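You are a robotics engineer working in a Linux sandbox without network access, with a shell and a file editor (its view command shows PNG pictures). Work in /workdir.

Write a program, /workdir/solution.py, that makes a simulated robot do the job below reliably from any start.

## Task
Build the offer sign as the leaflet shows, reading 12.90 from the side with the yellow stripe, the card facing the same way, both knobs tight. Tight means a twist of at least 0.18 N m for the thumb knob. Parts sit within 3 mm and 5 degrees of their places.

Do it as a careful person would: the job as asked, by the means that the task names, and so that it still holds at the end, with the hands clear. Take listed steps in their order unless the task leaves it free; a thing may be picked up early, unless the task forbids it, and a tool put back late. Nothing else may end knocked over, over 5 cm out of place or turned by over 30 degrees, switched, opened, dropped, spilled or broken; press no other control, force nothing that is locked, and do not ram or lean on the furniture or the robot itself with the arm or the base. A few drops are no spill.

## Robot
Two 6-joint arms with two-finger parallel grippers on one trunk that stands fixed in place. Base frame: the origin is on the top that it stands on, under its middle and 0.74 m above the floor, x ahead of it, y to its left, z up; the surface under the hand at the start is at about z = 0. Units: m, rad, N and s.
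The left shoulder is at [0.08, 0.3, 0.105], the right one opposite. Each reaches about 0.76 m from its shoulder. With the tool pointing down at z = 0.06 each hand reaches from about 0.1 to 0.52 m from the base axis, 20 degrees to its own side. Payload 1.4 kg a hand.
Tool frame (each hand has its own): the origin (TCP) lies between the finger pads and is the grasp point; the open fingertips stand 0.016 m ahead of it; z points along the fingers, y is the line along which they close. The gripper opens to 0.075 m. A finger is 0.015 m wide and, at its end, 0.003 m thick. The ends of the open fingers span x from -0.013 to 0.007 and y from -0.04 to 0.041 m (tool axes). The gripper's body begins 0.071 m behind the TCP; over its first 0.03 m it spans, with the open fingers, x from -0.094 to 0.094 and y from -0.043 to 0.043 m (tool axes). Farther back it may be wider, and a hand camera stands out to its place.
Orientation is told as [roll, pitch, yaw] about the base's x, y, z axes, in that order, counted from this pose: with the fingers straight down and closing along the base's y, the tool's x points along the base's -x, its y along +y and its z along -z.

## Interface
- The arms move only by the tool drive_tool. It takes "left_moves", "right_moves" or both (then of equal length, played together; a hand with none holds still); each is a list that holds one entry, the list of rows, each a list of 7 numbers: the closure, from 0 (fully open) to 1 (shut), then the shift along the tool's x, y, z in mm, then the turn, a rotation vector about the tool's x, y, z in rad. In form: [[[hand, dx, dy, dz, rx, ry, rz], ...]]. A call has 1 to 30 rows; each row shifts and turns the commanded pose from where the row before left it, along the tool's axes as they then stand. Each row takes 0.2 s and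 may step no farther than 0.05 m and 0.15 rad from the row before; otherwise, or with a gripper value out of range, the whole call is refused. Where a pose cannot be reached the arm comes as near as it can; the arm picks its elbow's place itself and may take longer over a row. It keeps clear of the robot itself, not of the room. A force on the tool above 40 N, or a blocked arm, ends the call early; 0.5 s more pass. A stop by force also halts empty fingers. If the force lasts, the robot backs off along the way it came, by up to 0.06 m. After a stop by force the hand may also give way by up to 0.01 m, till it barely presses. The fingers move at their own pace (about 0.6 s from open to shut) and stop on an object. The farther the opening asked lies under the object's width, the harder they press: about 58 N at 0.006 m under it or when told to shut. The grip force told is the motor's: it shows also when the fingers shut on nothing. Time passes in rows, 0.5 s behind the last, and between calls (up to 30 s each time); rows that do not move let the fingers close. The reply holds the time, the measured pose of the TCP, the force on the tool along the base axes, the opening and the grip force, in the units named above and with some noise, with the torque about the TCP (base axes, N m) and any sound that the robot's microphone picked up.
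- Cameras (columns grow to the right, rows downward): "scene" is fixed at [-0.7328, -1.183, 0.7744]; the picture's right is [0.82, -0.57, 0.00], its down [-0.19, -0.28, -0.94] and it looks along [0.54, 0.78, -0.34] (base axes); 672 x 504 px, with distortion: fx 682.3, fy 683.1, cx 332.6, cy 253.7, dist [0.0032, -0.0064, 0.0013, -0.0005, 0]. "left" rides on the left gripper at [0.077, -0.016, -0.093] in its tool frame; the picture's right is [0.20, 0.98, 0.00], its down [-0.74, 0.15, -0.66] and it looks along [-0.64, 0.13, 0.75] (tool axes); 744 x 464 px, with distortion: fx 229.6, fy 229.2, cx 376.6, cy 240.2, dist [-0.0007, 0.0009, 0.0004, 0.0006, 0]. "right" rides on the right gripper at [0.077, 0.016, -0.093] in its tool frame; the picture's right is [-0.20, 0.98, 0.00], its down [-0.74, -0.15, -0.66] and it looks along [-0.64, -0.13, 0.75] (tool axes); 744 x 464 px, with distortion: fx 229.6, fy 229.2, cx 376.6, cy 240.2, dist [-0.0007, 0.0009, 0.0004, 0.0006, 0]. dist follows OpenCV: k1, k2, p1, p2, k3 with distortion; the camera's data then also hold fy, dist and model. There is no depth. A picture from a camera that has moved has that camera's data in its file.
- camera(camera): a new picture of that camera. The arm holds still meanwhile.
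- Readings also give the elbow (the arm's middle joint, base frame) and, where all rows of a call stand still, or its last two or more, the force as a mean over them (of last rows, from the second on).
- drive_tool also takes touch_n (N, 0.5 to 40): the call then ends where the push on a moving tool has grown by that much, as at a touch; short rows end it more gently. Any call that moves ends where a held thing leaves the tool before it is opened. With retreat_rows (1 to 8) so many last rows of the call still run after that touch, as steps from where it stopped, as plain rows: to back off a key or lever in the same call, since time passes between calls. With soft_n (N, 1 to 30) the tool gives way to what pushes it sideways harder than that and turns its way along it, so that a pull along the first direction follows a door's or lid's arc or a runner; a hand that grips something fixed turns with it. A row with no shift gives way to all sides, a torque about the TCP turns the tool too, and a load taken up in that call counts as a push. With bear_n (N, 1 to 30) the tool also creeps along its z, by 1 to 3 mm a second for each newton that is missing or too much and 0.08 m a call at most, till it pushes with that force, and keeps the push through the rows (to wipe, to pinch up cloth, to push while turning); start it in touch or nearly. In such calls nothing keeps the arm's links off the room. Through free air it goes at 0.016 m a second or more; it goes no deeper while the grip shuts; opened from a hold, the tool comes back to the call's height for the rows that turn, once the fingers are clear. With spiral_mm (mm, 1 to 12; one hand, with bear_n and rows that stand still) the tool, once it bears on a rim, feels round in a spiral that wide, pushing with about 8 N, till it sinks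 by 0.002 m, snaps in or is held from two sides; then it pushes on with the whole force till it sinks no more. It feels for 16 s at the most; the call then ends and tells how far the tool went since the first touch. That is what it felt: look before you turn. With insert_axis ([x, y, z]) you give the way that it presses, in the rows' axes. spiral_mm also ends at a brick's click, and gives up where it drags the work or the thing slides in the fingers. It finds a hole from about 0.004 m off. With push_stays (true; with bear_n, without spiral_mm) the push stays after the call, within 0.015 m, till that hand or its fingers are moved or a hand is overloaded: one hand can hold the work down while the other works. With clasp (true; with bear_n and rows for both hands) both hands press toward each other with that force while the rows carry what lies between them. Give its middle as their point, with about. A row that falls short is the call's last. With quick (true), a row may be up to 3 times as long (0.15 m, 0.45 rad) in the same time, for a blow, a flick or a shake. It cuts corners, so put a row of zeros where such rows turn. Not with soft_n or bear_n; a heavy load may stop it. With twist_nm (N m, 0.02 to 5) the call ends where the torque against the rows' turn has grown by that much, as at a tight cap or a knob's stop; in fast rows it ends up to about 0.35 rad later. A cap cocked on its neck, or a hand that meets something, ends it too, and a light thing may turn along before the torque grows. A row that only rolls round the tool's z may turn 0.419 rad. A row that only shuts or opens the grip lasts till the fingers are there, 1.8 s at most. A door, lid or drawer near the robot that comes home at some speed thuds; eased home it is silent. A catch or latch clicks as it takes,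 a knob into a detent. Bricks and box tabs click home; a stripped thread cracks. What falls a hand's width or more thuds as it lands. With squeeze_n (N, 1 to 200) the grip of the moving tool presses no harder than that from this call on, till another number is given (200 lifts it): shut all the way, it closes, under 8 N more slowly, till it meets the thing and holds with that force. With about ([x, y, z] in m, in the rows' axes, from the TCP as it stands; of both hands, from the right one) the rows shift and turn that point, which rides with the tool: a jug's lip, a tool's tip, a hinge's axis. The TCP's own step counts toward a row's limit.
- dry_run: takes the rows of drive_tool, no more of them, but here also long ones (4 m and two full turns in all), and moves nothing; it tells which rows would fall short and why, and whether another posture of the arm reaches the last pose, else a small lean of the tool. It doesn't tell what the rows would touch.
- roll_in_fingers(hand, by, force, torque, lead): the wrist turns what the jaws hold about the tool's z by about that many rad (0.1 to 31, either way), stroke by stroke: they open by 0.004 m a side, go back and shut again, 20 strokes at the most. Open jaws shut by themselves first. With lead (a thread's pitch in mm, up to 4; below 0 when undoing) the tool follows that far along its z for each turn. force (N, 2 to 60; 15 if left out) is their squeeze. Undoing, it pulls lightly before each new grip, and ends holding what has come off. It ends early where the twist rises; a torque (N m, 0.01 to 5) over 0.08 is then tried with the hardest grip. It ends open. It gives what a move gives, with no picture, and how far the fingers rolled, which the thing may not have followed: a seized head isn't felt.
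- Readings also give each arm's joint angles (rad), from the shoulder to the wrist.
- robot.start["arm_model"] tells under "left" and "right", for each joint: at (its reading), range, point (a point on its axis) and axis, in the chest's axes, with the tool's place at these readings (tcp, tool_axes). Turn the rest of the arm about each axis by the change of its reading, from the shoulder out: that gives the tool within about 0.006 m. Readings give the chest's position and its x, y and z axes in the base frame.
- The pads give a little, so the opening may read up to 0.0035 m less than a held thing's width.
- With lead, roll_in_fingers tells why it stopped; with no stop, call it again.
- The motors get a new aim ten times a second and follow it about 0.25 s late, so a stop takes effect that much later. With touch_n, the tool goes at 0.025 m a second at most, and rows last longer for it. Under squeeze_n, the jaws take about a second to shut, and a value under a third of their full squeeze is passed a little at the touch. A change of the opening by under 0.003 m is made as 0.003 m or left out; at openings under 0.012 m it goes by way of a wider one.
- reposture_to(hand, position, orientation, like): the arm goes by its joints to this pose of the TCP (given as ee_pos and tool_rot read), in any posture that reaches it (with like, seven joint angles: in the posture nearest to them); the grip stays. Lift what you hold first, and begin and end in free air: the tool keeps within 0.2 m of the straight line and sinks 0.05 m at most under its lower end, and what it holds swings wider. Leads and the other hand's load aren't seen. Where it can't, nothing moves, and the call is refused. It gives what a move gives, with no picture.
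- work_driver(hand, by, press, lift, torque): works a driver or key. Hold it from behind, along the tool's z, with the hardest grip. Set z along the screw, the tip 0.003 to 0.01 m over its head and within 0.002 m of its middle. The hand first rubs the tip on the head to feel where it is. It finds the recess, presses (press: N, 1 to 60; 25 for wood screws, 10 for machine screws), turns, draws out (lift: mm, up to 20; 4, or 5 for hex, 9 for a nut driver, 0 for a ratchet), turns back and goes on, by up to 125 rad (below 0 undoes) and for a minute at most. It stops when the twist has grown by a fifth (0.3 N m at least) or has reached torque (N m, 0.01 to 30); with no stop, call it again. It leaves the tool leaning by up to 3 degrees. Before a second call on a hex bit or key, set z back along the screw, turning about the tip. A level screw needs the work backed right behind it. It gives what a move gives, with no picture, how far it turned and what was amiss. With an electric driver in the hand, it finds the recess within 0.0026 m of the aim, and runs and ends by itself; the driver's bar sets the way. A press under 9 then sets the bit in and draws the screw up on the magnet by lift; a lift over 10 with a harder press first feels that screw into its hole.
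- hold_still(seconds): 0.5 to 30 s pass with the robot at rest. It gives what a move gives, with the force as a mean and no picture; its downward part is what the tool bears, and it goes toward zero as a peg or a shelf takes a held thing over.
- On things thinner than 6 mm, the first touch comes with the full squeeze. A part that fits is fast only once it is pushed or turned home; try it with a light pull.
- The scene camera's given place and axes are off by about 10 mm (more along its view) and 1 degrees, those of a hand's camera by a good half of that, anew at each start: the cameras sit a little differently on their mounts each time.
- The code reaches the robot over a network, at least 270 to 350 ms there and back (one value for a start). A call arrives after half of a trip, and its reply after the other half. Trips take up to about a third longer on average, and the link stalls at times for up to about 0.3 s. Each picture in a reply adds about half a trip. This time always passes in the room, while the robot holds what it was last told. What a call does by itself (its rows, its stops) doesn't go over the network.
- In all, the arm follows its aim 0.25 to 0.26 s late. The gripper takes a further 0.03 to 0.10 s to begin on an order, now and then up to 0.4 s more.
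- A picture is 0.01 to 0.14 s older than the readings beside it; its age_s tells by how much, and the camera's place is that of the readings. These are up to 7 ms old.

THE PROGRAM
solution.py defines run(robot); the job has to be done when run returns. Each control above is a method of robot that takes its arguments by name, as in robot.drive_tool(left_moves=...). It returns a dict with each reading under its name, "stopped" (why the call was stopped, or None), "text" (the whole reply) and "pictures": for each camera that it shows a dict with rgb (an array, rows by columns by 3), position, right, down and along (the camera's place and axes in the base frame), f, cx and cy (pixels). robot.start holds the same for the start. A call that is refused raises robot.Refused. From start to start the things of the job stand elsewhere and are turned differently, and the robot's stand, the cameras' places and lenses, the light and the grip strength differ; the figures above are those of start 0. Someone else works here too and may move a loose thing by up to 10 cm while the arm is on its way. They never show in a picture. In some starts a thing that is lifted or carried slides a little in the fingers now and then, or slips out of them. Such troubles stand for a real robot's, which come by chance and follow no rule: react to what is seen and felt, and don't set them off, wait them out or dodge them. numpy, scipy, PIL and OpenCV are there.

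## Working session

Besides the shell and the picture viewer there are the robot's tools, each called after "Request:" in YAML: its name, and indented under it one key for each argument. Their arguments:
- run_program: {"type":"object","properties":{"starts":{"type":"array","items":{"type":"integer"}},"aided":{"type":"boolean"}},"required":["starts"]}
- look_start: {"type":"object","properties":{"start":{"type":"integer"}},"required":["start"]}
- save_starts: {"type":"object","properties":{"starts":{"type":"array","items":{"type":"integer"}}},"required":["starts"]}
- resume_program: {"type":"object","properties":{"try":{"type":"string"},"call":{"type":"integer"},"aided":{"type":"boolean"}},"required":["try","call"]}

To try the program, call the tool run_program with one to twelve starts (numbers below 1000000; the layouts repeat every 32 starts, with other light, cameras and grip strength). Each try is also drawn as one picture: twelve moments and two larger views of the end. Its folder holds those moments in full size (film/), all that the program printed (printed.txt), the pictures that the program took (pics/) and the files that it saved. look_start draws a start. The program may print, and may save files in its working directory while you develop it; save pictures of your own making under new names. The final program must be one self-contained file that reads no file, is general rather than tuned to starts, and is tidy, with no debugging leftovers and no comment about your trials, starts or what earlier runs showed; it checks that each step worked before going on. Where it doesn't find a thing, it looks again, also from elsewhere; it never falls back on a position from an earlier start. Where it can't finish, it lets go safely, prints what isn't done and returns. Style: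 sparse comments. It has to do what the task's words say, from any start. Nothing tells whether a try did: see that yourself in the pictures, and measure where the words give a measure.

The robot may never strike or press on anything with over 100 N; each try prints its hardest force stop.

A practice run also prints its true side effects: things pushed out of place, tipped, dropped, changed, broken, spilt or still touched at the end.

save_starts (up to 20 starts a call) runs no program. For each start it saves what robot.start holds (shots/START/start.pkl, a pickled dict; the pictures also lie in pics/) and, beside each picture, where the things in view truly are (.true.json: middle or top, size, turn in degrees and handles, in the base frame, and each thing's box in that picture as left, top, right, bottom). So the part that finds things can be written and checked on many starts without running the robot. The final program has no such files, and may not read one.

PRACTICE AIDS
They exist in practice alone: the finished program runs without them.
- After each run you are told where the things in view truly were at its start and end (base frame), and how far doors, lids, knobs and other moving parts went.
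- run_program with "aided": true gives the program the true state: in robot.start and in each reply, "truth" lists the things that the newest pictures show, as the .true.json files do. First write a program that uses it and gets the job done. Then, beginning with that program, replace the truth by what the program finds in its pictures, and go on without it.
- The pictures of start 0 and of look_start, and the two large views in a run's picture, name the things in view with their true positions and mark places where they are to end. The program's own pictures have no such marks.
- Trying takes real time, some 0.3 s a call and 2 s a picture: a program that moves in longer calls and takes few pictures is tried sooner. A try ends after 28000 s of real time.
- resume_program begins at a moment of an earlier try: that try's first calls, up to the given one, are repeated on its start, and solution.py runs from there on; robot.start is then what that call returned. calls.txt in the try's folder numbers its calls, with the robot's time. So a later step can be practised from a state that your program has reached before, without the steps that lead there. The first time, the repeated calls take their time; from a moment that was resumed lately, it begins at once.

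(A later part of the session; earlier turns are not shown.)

```bash
cd /workdir && cat src/a_geom.py src/b_arm.py src/c_shapes.py
```

```text
"""Build the offer sign: posts, tile rail, 12.90, card rail, card, top rail and two knobs."""
import copy
import itertools
from collections import namedtuple
from contextlib import suppress
from functools import cache, cached_property, partial

import cv2
import numpy as np
from scipy.linalg import block_diag
from scipy.optimize import linear_sum_assignment
from scipy.spatial.transform import Rotation

EX, EY, EZ = np.eye(3)
MM = 0.001
RNG = np.random.default_rng(0)


class Failure(Exception):
    """The job can't be finished."""


class OutOfReach(Failure):
    """A thing can neither be grasped nor drawn nearer."""


class Trouble(Failure):
    """A step did not work out; the job looks again and tries anew."""


class Astray(Trouble):
    """A thing is not where it was taken to be."""

    def __init__(self, thing):
        super().__init__(f"the {thing.name} is not where it was")
        self.thing = thing


# ---------------------------------------------------------------- geometry

def rot(axis, angle):
    c, s = np.cos(angle), np.sin(angle)
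    i, j = (axis + 1) % 3, (axis + 2) % 3
    R = np.zeros(np.shape(angle) + (3, 3))
    R[..., axis, axis] = 1
    R[..., i, i] = R[..., j, j] = c
    R[..., j, i], R[..., i, j] = s, -s
    return R


def exp_rot(v):
    v = np.array(v, float)
    return Rotation.from_rotvec(v.reshape(-1, 3)).as_matrix().reshape(v.shape + (3,))


def log_rot(R):
    return Rotation.from_matrix(R.reshape(-1, 3, 3).copy()).as_rotvec().reshape(R.shape[:-1])


def frame(p=(0, 0, 0), R=np.eye(3)):
    T = np.zeros(np.broadcast_shapes(np.shape(p)[:-1], R.shape[:-2]) + (4, 4))
    T[..., :3, :3], T[..., :3, 3], T[..., 3, 3] = R, p, 1
    return T


def pos(T):
    return T[..., :3, 3]


def axes(T):
    return T[..., :3, :3]


def turned(R, v):
    return (R @ np.asarray(v, float)[..., None])[..., 0]


def inv(T):
    back = axes(T).swapaxes(-1, -2)
    return frame(-turned(back, pos(T)), back)


def apply(T, points):
    points = np.asarray(points, float)
    if points.ndim == 1:
        return turned(axes(T), points) + pos(T)
    return points @ axes(T).swapaxes(-1, -2) + pos(T)[..., None, :]


def shifted(T, d):
    return frame(pos(T) + d, axes(T))


def nudged(T, d):
    """T shifted by d[:3] and turned about its own origin by d[3:], both in the outer axes."""
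    return frame(pos(T) + d[..., :3], exp_rot(d[..., 3:]) @ axes(T))


def between(A, B):
    return np.concatenate([pos(B) - pos(A), log_rot(axes(B) @ axes(A).swapaxes(-1, -2))], -1)


def twists(R, centre):
    """Columns: how a shift along, and a turn about, the axes R at centre move the origin."""
    return np.block([[R, np.cross(centre, R.T).T], [np.zeros((3, 3)), R]])


def yaw_of(T):
    return np.arctan2(T[..., 1, 0], T[..., 0, 0])


def wrap(a, period=2 * np.pi):
    return (a + period / 2) % period - period / 2


def norm(v):
    return np.sqrt(np.einsum("...i,...i", v, v))


def unit(v):
    return v / np.maximum(norm(v), 1e-12)[..., None]


def grid(*values):
    return np.array(list(itertools.product(*values)), float)


def ramp(x, zero, one):
    return np.clip((x - zero) / (one - zero), 0, 1)
# ---------------------------------------------------------------- the arms

DOWN = np.diag([-1.0, 1.0, -1.0])
LOW = np.array([-2.58, -1.535, 0.035, -1.535, -1.535, -2.059])
HIGH = np.array([2.58, 2.059, 3.054, 1.535, 1.535, 2.059])
UPPER_ARM, FOREARM, WRIST_DROP = 0.264, np.array([0.245, 0, 0.06]), 0.074
ELBOW_BEND = np.arctan2(FOREARM[2], FOREARM[0])
WRIST_TO_TCP = np.array([0.044, 0, 0.1663])
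STIFFNESS = np.array([80.0, 80, 80, 10, 10, 10])
FRICTION_LAG = np.array([7, 15, 14, 14, 12, 11]) * 1e-3
FULL_GAP = 0.075

# Rows of an arm's calibration: per joint an offset, a drift, sag under weight, play against the
# travel, play under weight and a gain; then the mount's and the camera's six small errors.
OFFSET, DRIFT, SAG, PLAY, SLACK, GAIN, MOUNT, LENS = range(8)
CAL_MEAN, CAL_SPREAD = np.zeros((2, 8, 6))
CAL_MEAN[SAG] = np.array([0, 0.8, 1.4, 4, 1, 0]) * 1e-3
CAL_MEAN[PLAY] = np.array([-3, -1, -0.4, -0.8, -1.5, -1.7]) * 1e-3
CAL_MEAN[MOUNT, 4] = -0.013
CAL_SPREAD[:] = np.array([[10, 12, 12, 45, 28, 45], [1, 2, 1.2, 1.5, 2.5, 2.5], [0, 0.7, 1.2, 3, 3, 3],
                          [1.5, 1, 1, 1.2, 2.5, 2], [0, 1.5, 0.5, 2, 2, 2], [3, 3, 2, 2, 4, 2],
                          [12, 6, 4, 10, 10, 8], [5, 5, 5, 7, 7, 7]]) * 1e-3


def chain(q):
    """Joint points, joint axes and the tool's frame, counted from the shoulder."""
    q = np.moveaxis(q, -1, 0)
    swing = rot(2, q[0])
    wrist = swing @ rot(1, q[1] + q[2] + q[3] - np.pi)
    hand = wrist @ rot(0, q[4])
    R = hand @ rot(2, q[5]) @ DOWN
    shoulder = 0.02 * swing[..., 0]
    elbow = shoulder + UPPER_ARM * (swing @ rot(1, q[1]))[..., 2]
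    knuckle = elbow + swing @ rot(1, q[1] + q[2] - np.pi / 2) @ FOREARM
    centre = knuckle - WRIST_DROP * wrist[..., 2]
    points = np.stack([0 * shoulder, shoulder, elbow, knuckle, centre, centre], -2)
    pitch = swing[..., 1]
    spindles = np.stack([swing[..., 2], pitch, pitch, pitch, wrist[..., 0], hand[..., 2]], -2)
    return points, spindles, frame(centre + R @ WRIST_TO_TCP, R)


def joint_angles(T):
    """Inverse of chain; NaN where the pose is out of reach."""
    centre = pos(T) - axes(T) @ WRIST_TO_TCP
    swing = np.arctan2(centre[..., 1], centre[..., 0])
    M = rot(2, -swing) @ axes(T) @ DOWN
    pitch = np.arctan2(M[..., 0, 2], M[..., 2, 2])
    r = norm(centre[..., :2]) - 0.02 + WRIST_DROP * np.sin(pitch)
    z = centre[..., 2] + WRIST_DROP * np.cos(pitch)
    fore = norm(FOREARM)
    c = (r * r + z * z - UPPER_ARM ** 2 - fore ** 2) / (2 * UPPER_ARM * fore)
    bend = np.arccos(np.where((abs(c) < 1) & (norm(centre[..., :2]) > 0.05), c, np.nan))
    lean = np.arctan2(r, z) - np.arctan2(fore * np.sin(bend), UPPER_ARM + fore * np.cos(bend))
    elbow = bend + ELBOW_BEND
    return np.stack([swing, lean, elbow, pitch + np.pi - lean - elbow,
                     -np.arcsin(np.clip(M[..., 1, 2], -1, 1)),
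                     np.arctan2(M[..., 1, 0], M[..., 1, 1])], -1)


def within_limits(q, margin=0.05):
    return ((q > LOW + margin) & (q < HIGH - margin)).all(-1) & (q[..., 2] > ELBOW_BEND + 0.2)


def weight_torque(q):
    points, spindles, tool = chain(q)
    centres = np.concatenate([(points[..., 1:5, :] + points[..., 2:, :]) / 2,
                              apply(tool, [[-0.04, 0, -0.095]])], -2)
    weights = -9.81 * np.array([1.47, 0.98, 0.47, 0.35, 0.6])
    borne = np.triu(np.ones((6, 6)))[:, 1:] * weights
    levers = borne @ centres - borne.sum(1)[:, None] * points
    return (np.cross(levers, EZ) * spindles).sum(-1)


def finger_thickness(z):
    return np.interp(z, [-0.053, -0.012, 0.016], [0.0245, 0.0072, 0.0023])


def finger_back(z):
    return np.interp(z, [-0.065, -0.042, 0.016], [-0.09, -0.053, -0.006])


def finger_balls():
    balls = []
    for z in np.array([14.5, 9, 3, -4, -12, -21, -31, -43, -57]) * MM:
        r = finger_thickness(z) / 2
        back, front = finger_back(z) + r, 0.007 - r
        count = int((front - back) / max(1.8 * r, 0.007)) + 2
        balls += [(x, r, z, r) for x in np.linspace(back, front, count)]
    return np.array(balls)


FINGER, LIMB_BALLS = finger_balls(), 13
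PALM = np.vstack([grid(np.linspace(-0.085, -0.003, 6), [-0.034, -0.016, 0, 0.016, 0.034], [-0.079], [0.0105]),
                  grid([-0.044], [0], [-0.105, -0.13, -0.16, -0.19], [0.033]),
                  [(x, -0.003 - 0.17 * x, -0.111, 0.007) for x in np.arange(0, 0.07, 0.011)],
                  [(0.088, -0.019, -0.106, 0.017)]])


def pose_told(reply, name):
    turn = Rotation.from_euler("xyz", reply[name + "_tool_rot"]).as_matrix()
    return frame(reply[name + "_ee_pos"], turn @ DOWN)


def camera_told(shot):
    return frame(shot["position"], exp_rot(log_rot(np.array([shot["right"], shot["down"], shot["along"]]).T)))


class Arm:
    """An arm's state as read, and its true shape as far as the pictures have told it."""

    def __init__(self, name, index):
        self.name, self.side = name, 1 if name == "left" else -1
        self.home = np.array([0.06, 0.3 * self.side, 0.105])
        self.cal, self.slots = CAL_MEAN.copy(), index + np.arange(CAL_MEAN.size).reshape(8, 6)
        self.q = self.aim = self.goal = None
        self.way, self.lean, self.seen_at, self.bias = np.zeros((4, 6))
        self.lag = FRICTION_LAG.copy()
        self.gap, self.closure, self.held, self.held_gap = FULL_GAP, 0.0, None, 0.0

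    def has_lost(self):
        return self.held is not None and self.gap < 0.45 * self.held_gap

    def read(self, reply):
        q = np.array(reply[self.name + "_joint angles"])[[0, 1, 3, 4, 5, 6]]
        self.q = (q - [0, 0, 0, 0, np.pi / 2, 0]) * [-self.side, 1, 1, 1, self.side, self.side]
        self.gap = reply[self.name + "_finger_gap"]
        self.read_pose(pose_told(reply, self.name))

    def read_pose(self, T):
        """A told pose has finer steps than the told joint angles."""
        q = joint_angles(shifted(T, -self.home))
        if abs(q - self.q).max() < 0.1:
            self.q = q

    def terms(self, q, way):
        torque, one = weight_torque(q), np.ones_like(q)
        return np.stack([one, one, torque, way * one, np.tanh(torque / 0.03),
                         q - [0, 0.5, 1.3, 1, 0, 0]], -2)

    def error(self, q, way):
        return (self.terms(q, way) * self.cal[:MOUNT]).sum(-2)

    def mount(self):
        return nudged(frame(self.home), self.cal[MOUNT])

    def lens(self):
        s = self.side
        R = np.array([[0.2028 * s, 0.9792, 0], [-0.7388, 0.153 * s, -0.6563],
                      [-0.6427, 0.1331 * s, 0.7545]]).T
        return nudged(frame([0.0775, -0.0168 * s, -0.0938], exp_rot(log_rot(R))), self.cal[LENS])

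    def links(self, q=None, way=0):
        if q is None:
            q, way = self.q, self.way
        points, spindles, tool = chain(q + self.error(q, way))
        mount = self.mount()
        return apply(mount, points), spindles @ axes(mount).T, mount @ tool

    def tool(self, q=None, way=0):
        return self.links(q, way)[2]

    def solve(self, T, way=0):
        """The readings at which the tool truly stands at T."""
        q = joint_angles(inv(self.mount()) @ T)
        return q - self.error(q - self.cal[OFFSET], way)

    def jacobian(self, q, way=0):
        points, spindles, _ = self.links(q, way)
        return np.vstack([np.cross(points, spindles).T, spindles.T])

    def balls(self, q, gap):
        """Centres and radii of balls that fill the arm, the fingers first."""
        points, spindles, tool = self.links(q)
        hand = np.vstack([FINGER, FINGER * [1, -1, 1, 1], PALM * [1, self.side, 1, 1]])
        spread = np.repeat([EY / 2, -EY / 2, 0 * EY], [len(FINGER), len(FINGER), len(PALM)], 0)
        shoulder, elbow, knuckle, centre = np.moveaxis(points[..., 1:5, :], -2, 0)
        bow = unit(np.cross(knuckle - elbow, spindles[..., 2, :]))
        motor = spindles[..., 4, :]
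        limbs = [(shoulder + t * (elbow - shoulder), 0.048) for t in (0.4, 0.6, 0.8, 1)]
        limbs += [(elbow + t * (knuckle - elbow) + 0.045 * (1 - t) * bow, 0.04)
                  for t in (0.2, 0.36, 0.52, 0.68, 0.84)]
        limbs += [(knuckle, 0.048), (centre + 0.045 * motor, 0.036), (centre + 0.08 * motor, 0.039),
                  ((knuckle + centre) / 2 + 0.04 * motor, 0.036)]
        centres = np.concatenate([apply(tool, hand[:, :3] + np.multiply.outer(gap, spread)),
                                  np.stack([c for c, _ in limbs], -2)], -2)
        return centres, np.r_[hand[:, 3], [r for _, r in limbs]]
# ---------------------------------------------------------------- the parts' shapes

DARK, WHITE, RED, YELLOW, GREEN, WOOD, METAL = range(7)
QUARTER = np.pi / 2
UPRIGHT = np.eye(3)[None]
SPOKES, FACETS = rot(2, (np.arange(24) + [[0], [0.5]]) * np.pi / 12)[..., 0]


class Shape:
    """Edges to be found in pictures, boxes to keep clear of, and a coloured skin.

    It is given in mm with z from the foot, and kept in m about its middle. x runs along
    the part, and its printed side faces -y.
    """

    def __init__(self, size, colour):
        self.size, self.colour = np.array(size) * MM, colour
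        self.edges, self.boxes = np.zeros((0, 13)), np.zeros((0, 6))
        self.skin, self.halo = np.zeros((0, 7)), np.zeros((0, 10))
        self.badge = None

    def point(self, p):
        return np.asarray(p, float) * MM - self.size[2] / 2 * EZ

    def edge(self, a, b, face, other, outline_only=False):
        self.edges = np.vstack([self.edges, np.r_[self.point(a), self.point(b), face, other, outline_only]])

    def box(self, size, at=(0, 0, 0), edges=True, foot=True, painted=True, solid=True):
        half = np.array(size) / 2
        middle = at + half[2] * EZ
        if solid:
            self.boxes = np.vstack([self.boxes, np.r_[self.point(middle), half * MM]])
        for i, j, k in ((0, 1, 2), (1, 2, 0), (2, 0, 1)):
            u, v, w = np.eye(3)[[i, j, k]]
            for a, b in grid([-1, 1], [-1, 1]):
                centre = middle + a * half[i] * u + b * half[j] * v
                if edges and (foot or centre[2] > at[2]):
                    self.edge(centre - half[k] * w, centre + half[k] * w, a * u, b * v)
                for t in spaced(size[k], 30, 2) if painted else ():
                    p = self.point(centre + 5 * (a * u + b * v) + t * w)
                    self.halo = np.vstack([self.halo, np.r_[p, a * u, b * v, min(size[k] / 2, 30)]])
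            for a in (-1, 1) if painted else ():
                face = self.spots(middle + a * half[k] * w, size[i] * u, size[j] * v, a * w)
                self.skin = np.vstack([self.skin, face])
        return self

    def spots(self, middle, u, v, face):
        steps = grid(*(np.linspace(-1, 1, max(round(n / 24), 1 + (n > 10) + (n > 26))) * (n > 10) * (n / 2 - 3.5)
                       for n in (norm(u), norm(v))))
        area = norm(u) * norm(v) / len(steps)
        return np.array([np.r_[self.point(middle + a * unit(u) + b * unit(v)), face, area] for a, b in steps])

    def loop(self, corners, face):
        for a, b in zip(corners, np.roll(corners, -1, 0)):
            self.edge(a, b, face, face)
        return self

    def patch(self, middle, size, face=EZ, colour=None):
        u, v = size[0] * EX, size[1] * np.cross(face, EX)
        if colour is not None:
            kept = (self.skin[:, 3:6] @ face < 0.5) | (
                abs((self.skin[:, :3] - self.point(middle)) @ unit(np.array([u, v])).T)
                > (np.array(size) / 2 + 2) * MM).any(1)
            self.skin = self.skin[kept]
            self.badge = colour, self.spots(middle, u, v, face)
        return self.loop([middle + (a * u + b * v) / 2 for a, b in ((-1, -1), (1, -1), (1, 1), (-1, 1))], face)

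    def rod(self, radius, foot, top):
        for spoke, before, after in zip(SPOKES, np.roll(FACETS, 1, 0), FACETS):
            self.edge(radius * spoke + foot * EZ, radius * spoke + top * EZ, before, after, outline_only=True)
        return self

    def ring(self, radius, z, face):
        for a, b, facet in zip(SPOKES, np.roll(SPOKES, -1, 0), FACETS):
            self.edge(radius * a + z * EZ, radius * b + z * EZ, facet, face)
        return self

    @cached_property
    def rim(self):
        """Points all over the shape's edges, to test it against obstacles while it is carried."""
        return np.vstack([box[:3] + grid(*(np.linspace(-h, h, int(h / 0.011) + 2) for h in box[3:]))
                          for box in self.boxes])

    @cached_property
    def weight(self):
        return 9.81 * (2400 if self.colour == METAL else 850) * 8 * self.boxes[:, 3:].prod(1).sum()

    def resting(self, turns):
        """The shape's poses on the table, turned as given."""
        return frame(abs(turns[..., 2, :]) @ self.size[:, None] / 2 * EZ, turns)


def spaced(length, step, least):
    count = max(round(length / step), least)
    return ((np.arange(count) + 0.5) / count - 0.5) * length


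def rail(height, colour):
    return Shape((236, 24, height), colour).box((236, 24, height))


SPAN = 100
BASE = Shape((260, 96, 36), DARK).box((260, 96, 12)).patch((0, -35, 15), (121, 17), EZ, YELLOW)
TILE_RAIL = rail(14, RED).patch((0, 0, 14), (160, 15))
CARD_RAIL = rail(20, WHITE).patch((0, 0, 20), (171, 4.6)).patch((0, 0, 0), (160, 15), -EZ)
TOP_RAIL = rail(12, DARK).patch((0, 0, 0), (171, 4.6), -EZ)
for end in (-SPAN, SPAN):
    BASE.box((26, 26, 24), (end, 0, 12), foot=False, painted=False).patch((end, 0, 36), (12.8, 12.8))
    TILE_RAIL.patch((end, 0, 14), (12.7, 12.7)).patch((end, 0, 0), (12.7, 12.7), -EZ)
    CARD_RAIL.patch((end, 0, 20), (12.8, 12.8)).patch((end, 0, 0), (12.8, 12.8), -EZ)
    TOP_RAIL.loop(3.75 * rot(2, np.arange(8) * np.pi / 4)[..., 0] + (end, 0, 12), EZ)
POST = (Shape((20, 20, 170), METAL).box((12, 12, 148)).box((20, 20, 4), (0, 0, 22), painted=False)
        .rod(3, 148, 170).ring(3, 170, EZ).box((5, 5, 22), (0, 0, 148), edges=False, painted=False))
HOLDER = Shape((200, 80, 24), WOOD).box((200, 80, 24))
CARD = Shape((170, 4, 62), WHITE).box((170, 4, 62)).patch((-55, -2, 30.5), (50, 49), -EY, GREEN)
KNOB = (Shape((28, 28, 20), DARK).box((23, 23, 13.5), (0, 0, 6.5), edges=False, solid=False)
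        .ring(12.7, 20, EZ).rod(13.7, 6.5, 18.5).ring(13.7, 6.5, -EZ).rod(8.7, 0, 6.5).ring(8.7, 0, -EZ))
for size, z in (((18, 18, 13), 6.5), ((25, 9, 13), 6.5), ((9, 25, 13), 6.5), ((12, 12, 6.5), 0)):
    KNOB.box(size, (0, 0, z), edges=False, painted=False)
TILE_WIDTHS = {"1": 31, "2": 35, ".": 17, "9": 36, "0": 37, "3": 34, "6": 36}
TILES = {mark: Shape((width, 14, 50), YELLOW).box((width, 14, 50)) for mark, width in TILE_WIDTHS.items()}
LEAFLET = (Shape((420, 2, 297), WHITE).box((420, 2, 297)).patch((100.5, -1, 47), (181, 65), -EY, DARK)
           .box((420, 70, 200), (0, 36, 0), edges=False, painted=False))
LEAFLET_LEAN = rot(0, -0.47)
HALF_TURNS = np.array([np.eye(3), rot(0, np.pi), rot(1, np.pi), rot(2, np.pi)])


def rests_of(shape):
    """The turns in which a shape lies safely on the table, but for its yaw and for half turns."""
    if shape is POST:
        return rot(1, np.array([QUARTER]))
    if shape is CARD:
        return rot(0, np.array([-QUARTER]))
    if shape in TILES.values():
        return np.array([np.eye(3), rot(0, -QUARTER), rot(1, QUARTER)])
    return UPRIGHT if shape in (HOLDER, KNOB) else rot(0, np.array([0, QUARTER]))


def open_fingers(side):
    """The edges of the open fingers that stand out against the room in the hand's own camera."""
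    shape, toward_lens = Shape((0, 0, 0), METAL), unit(np.array([0.7, 0, -0.7]))
    lines = [(k, a, b) for k in (-1, 1) for a, b in (((7, 2.85, 15), (7, 7.63, -12)),
                                                     ((7, 7.63, -12), (7, 23, -48.7)),
                                                     ((-7.1, 0, 14.2), (-54.1, 2.36, -41.6)))]
    lines += [(1, (6, 0, 15.7), (-6, 0, 14.3)), (-1, (4, 24.4, -62.6), (-27, 24.4, -62.6)),
              (1, (4, 26, -68.8), (-18, 26, -68.8))]
    for k, *ends in lines:
        a, b = (np.array(ends) + [0, 37.45, 0]) * [1, k * side, 1]
        shape.edge(a, b, toward_lens, toward_lens)
    return shape
```

```bash
cd /workdir && cat src/d_picture.py src/e_belief.py src/f_track.py
```

```text
# ---------------------------------------------------------------- pictures

class Picture:
    """One picture of a hand's camera, with the arm's state when it was taken."""

    def __init__(self, arm, arms, shot):
        self.arm, self.q, self.way, self.gap = arm, arm.q.copy(), arm.way.copy(), arm.gap
        self.rgb = np.asarray(shot["rgb"])
        self.focal = np.array([shot["f"], shot.get("fy", shot["f"])])
        self.centre = np.array([shot["cx"], shot["cy"]])
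        self.dist = shot.get("dist", [0] * 5)
        balls = [np.column_stack(other.balls(other.q, other.gap)) for other in arms]
        self.balls = np.vstack([b[-LIMB_BALLS:] if other is arm else b for b, other in zip(balls, arms)])
        self.last = np.array(self.rgb.shape[1::-1]) - 1

    def tool(self):
        return self.arm.tool(self.q, self.way)

    def pose(self):
        return self.tool() @ self.arm.lens()

    def pixels(self, seen):
        """Where points, given in the camera's axes, show; those behind it fall far outside."""
        ahead = np.maximum(seen[..., 2], 1e-3)
        x, y = np.clip(seen[..., 0] / ahead, -4, 4), np.clip(seen[..., 1] / ahead, -4, 4)
        k1, k2, p1, p2 = self.dist[:4]
        r2 = np.minimum(x * x + y * y, 5)
        swell = 1 + k1 * r2 + k2 * r2 * r2
        u = x * swell + 2 * p1 * x * y + p2 * (r2 + 2 * x * x)
        v = y * swell + 2 * p2 * x * y + p1 * (r2 + 2 * y * y)
        return np.stack([np.where(seen[..., 2] > 0.01, u, 9), v], -1) * self.focal + self.centre

    def lookup(self, image, u):
        whole = np.clip(u + 0.5, 0, self.last).astype(int)
        return image[whole[..., 1], whole[..., 0]]

    def sample(self, u):
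        return cv2.remap(self.rgb.astype(np.float32), u.astype(np.float32), None, cv2.INTER_LINEAR)

    def free_of_hand(self, gap):
        """1 where the camera sees past its own hand, 0 there and along the picture's border."""
        free = np.zeros(self.rgb.shape[:2], np.uint8)
        free[3:-3, 3:-3] = 1
        levels = [0.016, -0.012, -0.042, -0.053, -0.072]
        pieces = [[(x, k * (gap / 2 + t), z) for z in pair for x in (finger_back(z), 0.007)
                   for t in (0, finger_thickness(z) + 0.001)]
                  for pair in zip(levels, levels[1:]) for k in (-1, 1)]
        pieces.append(grid([-0.07, 0.008], [-0.046, 0.046], [-0.069, -0.125]))
        pieces.append(grid([-0.03, 0.008], self.arm.side * (gap / 2 + np.array([-0.036, 0.026])), [-0.0625, -0.072]))
        for piece in pieces:
            outline = self.pixels(apply(inv(self.arm.lens()), piece))
            cv2.fillConvexPoly(free, cv2.convexHull(np.round(outline).astype(np.int32)), 0)
        return cv2.erode(free, np.ones((7, 7), np.uint8))

    @cached_property
    def free(self):
        return self.free_of_hand(self.gap)

    def on_plane(self, u, height):
        """Where the rays through pixels meet a level plane; NaN where they run upward."""
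        camera = self.pose()
        rays = np.c_[(u - self.centre) / self.focal, np.ones(len(u))] @ axes(camera).T
        return pos(camera) + rays * (height - camera[2, 3]) / np.where(rays[:, 2:] < -0.02, rays[:, 2:], np.nan)

    def balanced(self):
        """The picture in multiples of the table's colour."""
        u = grid(range(8, self.last[0], 12), range(8, self.last[1], 12))
        free = self.lookup(self.free, u) > 0
        near = free & (norm(self.on_plane(u, 0)[:, :2] - [0.2, self.pose()[1, 3]]) < 0.4)
        samples = self.lookup(self.rgb, u[near if near.sum() > 60 else free]).astype(float)
        grey = samples.std(1) < 0.2 * samples.mean(1)
        table = np.median(samples[grey] if grey.sum() > 20 else samples, 0)
        return ((self.rgb + 3.0) / (table + 3)).astype(np.float32)

    @cached_property
    def colours(self):
        """How much each pixel is of each colour, in 40ths. Dark and white only count against their surroundings."""
        r, g, b = cv2.split(cv2.GaussianBlur(self.balanced(), (0, 0), 0.6))
        light, rich = np.log((r + g + b) / 3), 1 - b / np.maximum(r, g)
        hue = (g - b) / np.maximum(r - b, 0.02)
        vivid = ramp(rich, 0.22, 0.36)
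        yellow = vivid * ramp(hue, 0.6, 0.7) * ramp(hue, 1.4, 1.1)
        red = vivid * ramp(hue, 0.33, 0.22)
        printed = vivid * cv2.morphologyEx(yellow, cv2.MORPH_CLOSE, np.ones((11, 11), np.uint8))
        maps = {DARK: (1 - vivid) * np.clip(-light / 0.35, -1.5, 2.5) - vivid,
                WHITE: (1 - vivid) * np.clip(light / 0.3 + np.minimum(rich, 0.15) / 0.12, -1.5, 3) - vivid,
                RED: red * (1 - printed),
                YELLOW: printed,
                GREEN: vivid * ramp(hue, 1.4, 2),
                WOOD: vivid * ramp(hue, 0.22, 0.33) * ramp(hue, 0.7, 0.6),
                METAL: (1 - vivid) * np.minimum(abs(light - cv2.blur(light, (41, 41))) / 0.15, 2)}
        return np.stack([np.round(40 * maps[colour]).astype(np.int8) for colour in sorted(maps)])

    def tint(self, colour, u):
        return self.lookup(self.colours[colour], u) * np.float32(1 / 40)

    @cached_property
    def window(self):
        """The part of the picture to aim things at."""
        return cv2.erode(self.free_of_hand(FULL_GAP), np.ones((25, 25), np.uint8))
# ---------------------------------------------------------------- what is where

ON_TABLE = np.array([6, 6, 0.2, 2, 2, 80]) * 1e-3
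FOUND = np.array([2, 2, 0.2, 2, 2, 50]) * 1e-3
STANDING = np.array([1.5, 1.5, 0.3, 10, 10, 20]) * 1e-3


class Thing:
    """A part with its pose: in the tool's frame while an arm holds it, else in the room's.

    slack spans the jumps that it may make unseen, by sliding in the fingers or by being pushed.
    """

    def __init__(self, name, shape, slots):
        self.name, self.shape, self.slots = name, shape, slots
        self.T, self.arm, self.slack = None, None, None

    def pose(self):
        return self.arm.tool() @ self.T if self.arm else self.T

    def scatter(self, spread, pivot=None):
        """The covariance of a shift, and of a turn about pivot, by so much."""
        moves = twists(np.eye(3), np.zeros(3) if pivot is None else pivot - pos(self.T)) * spread
        return moves @ moves.T

    def boxes(self, T=None):
        T = self.pose() if T is None else T
        return [(T @ frame(box[:3]), box[3:]) for box in self.shape.boxes]


class Belief:
    """One Kalman filter over both arms' calibration and the poses of all things."""

    def __init__(self):
        self.arms = [Arm("left", 0), Arm("right", CAL_MEAN.size)]
        self.things = []
        self.cov = np.diag(np.tile(CAL_SPREAD.ravel(), 2) ** 2)

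    def known(self):
        return [thing for thing in self.things if thing.T is not None]

    def add(self, name, shape):
        thing = Thing(name, shape, len(self.cov) + np.arange(6))
        self.things.append(thing)
        self.cov = np.pad(self.cov, (0, 6))
        return thing

    def put(self, thing, T, spread=ON_TABLE, arm=None, pivot=None):
        thing.T, thing.arm, thing.slack = T, arm, None
        self.cov[thing.slots] = self.cov[:, thing.slots] = 0
        self.loosen(thing, thing.scatter(spread, pivot))

    def loosen(self, thing, cov):
        self.cov[np.ix_(thing.slots, thing.slots)] += cov

    def pin(self, thing):
        """Take a thing's pose as exact, so that all else is counted from it."""
        self.correct(np.eye(len(self.cov))[thing.slots], 1e10 * np.eye(6), np.zeros(6))

    def wander(self, arm, q):
        """What the calibration does not explain fades as the arm moves on."""
        keep = 0.97 * np.exp(-abs(q - arm.seen_at).sum() / 0.6)
        slots = arm.slots[DRIFT]
        arm.cal[DRIFT] *= keep
        self.cov[slots] *= keep
        self.cov[:, slots] *= keep
        self.cov[slots, slots] += (1 - keep ** 2) * CAL_SPREAD[DRIFT] ** 2
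        arm.seen_at = q.copy()

    def tool_twists(self, arm, q, way):
        J = np.zeros((6, len(self.cov)))
        J[:, arm.slots[:MOUNT]] = arm.jacobian(q, way)[:, None] * arm.terms(q, way)
        J[:, arm.slots[MOUNT]] = twists(np.eye(3), pos(arm.mount()))
        return J

    def seen_from(self, picture, thing):
        """How the filter's state moves a thing against a picture's camera."""
        J = -self.tool_twists(picture.arm, picture.q, picture.way)
        J[:, picture.arm.slots[LENS]] = -twists(axes(picture.tool()), pos(picture.pose()))
        place = pos(thing.pose())
        if thing.arm:
            J += self.tool_twists(thing.arm, thing.arm.q, thing.arm.way)
        J[:, thing.slots] = twists(axes(thing.arm.tool()) if thing.arm else np.eye(3), place)
        return twists(np.eye(3), -place) @ J

    def shift(self, change):
        for arm in self.arms:
            arm.cal += change[arm.slots]
        for thing in self.known():
            thing.T = nudged(thing.T, change[thing.slots])

    def correct(self, J, information, pull):
        """Take in a measurement of J @ state, given as information and information @ value."""
        cross = self.cov @ J.T
        gain = cross @ np.linalg.inv(np.eye(6) + information @ J @ cross)
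        self.cov -= gain @ information @ cross.T
        self.cov = (self.cov + self.cov.T) / 2
        self.shift(gain @ pull)
# ---------------------------------------------------------------- matching shapes to pictures

def block(x, y, z):
    low, high = np.array([x, y, z], float).T
    return frame((low + high) / 2), (high - low) / 2


FIXTURES = [block((-0.052, 0.052), (-0.052, 0.052), (0, 0.1)), block((-0.25, 0.03), (-0.03, 0.03), (0.1, 0.8))]
for y in (0.3, -0.3):
    FIXTURES += [block((0.02, 0.1), (y - 0.04, y + 0.04), (0, 0.15)),
                 block((0.02, 0.097), (y - 0.102, y + 0.102), (0, 0.002))]


def behind(eye, points, boxes, pad):
    """Which points are hidden from the eye by boxes."""
    if not boxes:
        return np.zeros(len(points), bool)
    back, half = inv(np.array([T for T, _ in boxes])), np.array([h for _, h in boxes])[:, None] + pad
    start = apply(back, eye)[:, None]
    rays = apply(back, points) - start + 1e-12
    cuts = np.sort([(half - start) / rays, (-half - start) / rays], 0)
    return (np.maximum(cuts[0].max(-1), 0) < np.minimum(cuts[1].min(-1), 1)).any(0)


def behind_balls(eye, points, balls):
    rays = points - eye
    along = np.clip((balls[:, :3] - eye) @ rays.T / norm(rays) ** 2, 0, 1)
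    return (norm(along[..., None] * rays - (balls[:, None, :3] - eye)) < balls[:, 3:] + 0.003).any(0)


def in_sight(picture, points, boxes):
    camera = picture.pose()
    shown = picture.lookup(picture.free, picture.pixels(apply(inv(camera), points))) > 0
    shown[shown] = ~(behind(pos(camera), points[shown], boxes, 0.001)
                     | behind_balls(pos(camera), points[shown], picture.balls))
    return shown


def colour_match(picture, shape, poses, open_view):
    """For each pose: how well the shape's colour fills its outline and ends there, and how much of it shows."""
    M = inv(picture.pose()) @ poses
    eye = pos(inv(M))

    def facing(spots, first):
        return eye @ spots[:, first:first + 3].T - (spots[:, :3] * spots[:, first:first + 3]).sum(1)

    def sample(spots, weights, colour):
        u = picture.pixels(apply(M, spots[:, :3]))
        shown = weights * picture.lookup(open_view, u)
        share = shown.sum(1) / (weights.sum(1) + 1e-9)
        return picture.tint(colour, u), shown / (shown.sum(1, keepdims=True) + 1e-9), share

    skin, halo = shape.skin, shape.halo
    inner, inner_weights, shown = sample(skin, np.maximum(facing(skin, 3), 0) * skin[:, 6], shape.colour)
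    outer, outer_weights, around = sample(halo, (facing(halo, 3) * facing(halo, 6) < 0) * halo[:, 9], shape.colour)
    high, low = (inner * inner_weights).sum(1, keepdims=True), (outer * outer_weights).sum(1, keepdims=True)
    level, step = (high + low) / 2, np.maximum(high - low, 0.1) / 3
    fits = ((ramp(inner, level - step, level + step) * inner_weights).sum(1)
            - (ramp(outer, level - step, level + step) * outer_weights).sum(1)) * ramp(high - low, 0, 0.7)[:, 0]
    if shape.badge:
        colour, spots = shape.badge
        values, weights, share = sample(spots, np.ones_like(facing(spots, 3)), colour)
        share *= ramp(facing(spots, 3)[:, 0] / norm(eye), 0.1, 0.3) / 2
        fits += share * ((np.clip(values, 0, 1) * weights).sum(1) - fits)
    return fits, np.minimum(shown, 1.5 * around)


def climb(score, poses, step, rounds=(1, 0.6, 0.35, 0.2), keep=10):
    """Random search: the best poses are scattered again and again, by less each time."""
    for shrink in rounds:
        best = poses[np.argsort(-score(poses))[:keep]]
        noise = shrink * RNG.normal(size=(24, len(best), 6)) @ step.T
        poses = np.concatenate([best, nudged(best, noise).reshape(-1, 4, 4)])
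    scores = score(poses)
    return poses[scores.argmax()], scores.max()


def root(cov):
    values, vectors = np.linalg.eigh(cov)
    return vectors * np.sqrt(np.maximum(values, 1e-14))


Fit = namedtuple("Fit", "T information pull support")


class Outline:
    """Points along those edges of a shape that a picture should show."""

    def __init__(self, picture, shape, T, boxes):
        self.picture, self.camera = picture, picture.pose()
        edges, eye = shape.edges, apply(inv(T), pos(self.camera))
        a, b = edges[:, :3], edges[:, 3:6]
        view = unit(eye - (a + b) / 2)
        facing = np.array([(view * edges[:, 6:9]).sum(1), (view * edges[:, 9:12]).sum(1)])
        visible = np.where(edges[:, 12] > 0, facing.prod(0) < 0, facing.max(0) > 0.12)
        if shape.colour == DARK:
            visible &= np.maximum(apply(T, a)[:, 2], apply(T, b)[:, 2]) > 0.002
        span = norm(np.cross(view, b - a)) / norm(eye - (a + b) / 2) * picture.focal[0]
        counts = visible * np.clip(np.round(span / 4 + 0.2), 0, 30).astype(int)
        self.edge = np.repeat(np.arange(len(edges)), counts)
        t = (np.arange(counts.sum()) - np.repeat(counts.cumsum() - counts, counts) + 0.5) / counts[self.edge]
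        self.points, self.along = a[self.edge] + t[:, None] * (b - a)[self.edge], unit(b - a)[self.edge]
        total = len(t)
        own = [(T @ frame(box[:3]), box[3:]) for box in shape.boxes]
        places = apply(T, self.points)
        kept = in_sight(picture, places, boxes) & ~behind(pos(self.camera), places, own, -0.0004)
        self.points, self.along, self.edge = self.points[kept], self.along[kept], self.edge[kept]
        self.shown = kept.sum() / max(total, 1)

    def project(self, T):
        """Pixels, steps across the edges there, and by how many steps a nudge of T moves them."""
        M = inv(self.camera) @ T
        seen = apply(M, self.points)
        u = self.picture.pixels(seen)
        normals = unit(self.picture.pixels(seen + 1e-4 * self.along @ axes(M).T) - u) @ [[0, 1], [-1, 0]]
        scaled = normals * self.picture.focal / seen[:, 2:]
        pull = np.c_[scaled, -(scaled * seen[:, :2]).sum(1) / seen[:, 2]] @ axes(self.camera).T
        stride = np.maximum(0.0006 * self.picture.focal[0] / seen[:, 2:], 1)
        return u, normals * stride, np.c_[pull, np.cross(self.points @ axes(T).T, pull)] / stride

    def contrast(self, u, normals, reach):
        """The strength of edges across each point, at offsets of half a step."""
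        offsets = np.arange(-2 * reach - 2, 2 * reach + 3) / 2
        beside = np.vstack([u + side * normals @ [[0, -1], [1, 0]] for side in (-1, 0, 1)])
        where = beside[:, None] + offsets[:, None] * np.tile(normals, (3, 1))[:, None]
        lines = self.picture.sample(where).reshape(3, len(u), -1, 3).mean(0)
        return offsets[2:-2], norm(lines[:, 4:] - lines[:, :-4]) / np.sqrt(lines[:, 2:-2].mean(2) + 15)

    def nearest_edges(self, u, normals, reach):
        offsets, strength = self.contrast(u, normals, reach)
        left, middle, right = strength[:, :-2], strength[:, 1:-1], strength[:, 2:]
        merit = ((middle >= left) & (middle > right) & (middle > 0.9)) * np.minimum(middle, 5)
        rows, k = np.arange(len(u)), (merit * np.exp(-(offsets[1:-1] / reach) ** 2)).argmax(1)
        a, b, c = left[rows, k], middle[rows, k], right[rows, k]
        shift = np.clip(0.25 * (a - c) / np.minimum(a - 2 * b + c, -1e-6), -0.25, 0.25)
        return offsets[k + 1] + shift, np.minimum(merit[rows, k] / 3, 1)

    def refine(self, T, prior, cov):
        """Fit the edges from T on. Gives the pose, what the edges tell about prior, and their support."""
        crowd = np.bincount(self.edge)[self.edge]
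        precision = np.linalg.inv(cov + 1e-12 * np.eye(6))
        for reach in (3, 2, 2):
            u, normals, J = self.project(T)
            offsets, strength = self.nearest_edges(u, normals, reach)
            start, step = between(prior, T), np.zeros(6)
            for _ in range(4):
                misses = offsets - J @ step
                weights = strength / (1 + (misses / (0.3 * reach)) ** 2) ** 2 / (0.3 ** 2 + crowd * 0.15 ** 2)
                information, pull = J.T * weights @ J, J.T @ (weights * (offsets + J @ start))
                step = np.linalg.solve(information + precision, pull) - start
            T = nudged(T, step)
        ray = pos(T) - pos(self.camera)
        floor = block_diag(0.00012 ** 2 * np.eye(3) + 0.003 ** 2 * np.outer(ray, ray),
                           0.004 ** 2 * np.eye(3) - 0.0037 ** 2 * np.outer(unit(ray), unit(ray)))
        blur = np.linalg.inv(np.eye(6) + information @ floor)
        return Fit(T, blur @ information, blur @ pull, ((strength > 0) & (abs(misses) < 0.8)).mean())


def edge_search(outlines, T, cov):
    """The pose within cov whose edges lie best on those of the outlines' pictures."""
    views = [outline.project(T) for outline in outlines]
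    moves = np.vstack([J for _, _, J in views]) @ root(cov)
    spread = norm(moves).max()
    if spread < 0.8:
        return T
    reach = int(min(3 * spread + 2, 24))
    strength = np.vstack([outline.contrast(u, normals, reach)[1] for outline, (u, normals, _) in zip(outlines, views)])
    strength = np.minimum(strength / 4, 1) ** 0.7
    best, rows = np.zeros((1, 6)), np.arange(len(moves))
    for shrink in (1, 0.5, 0.25, 0.12):
        table = cv2.GaussianBlur(strength, (0, 0), 1 + 0.5 * spread * shrink, sigmaY=0.01)
        trials = best[RNG.integers(len(best), size=700)] + shrink * RNG.normal(size=(700, 6))
        trials[:len(best)] = best
        columns = np.clip(2 * (trials @ moves.T + reach) + 0.5, 0, 4 * reach).astype(int)
        best = trials[np.argsort(0.002 * norm(trials) ** 2 - table[rows, columns].mean(1))[:12]]
    return nudged(T, root(cov) @ best[0])
```

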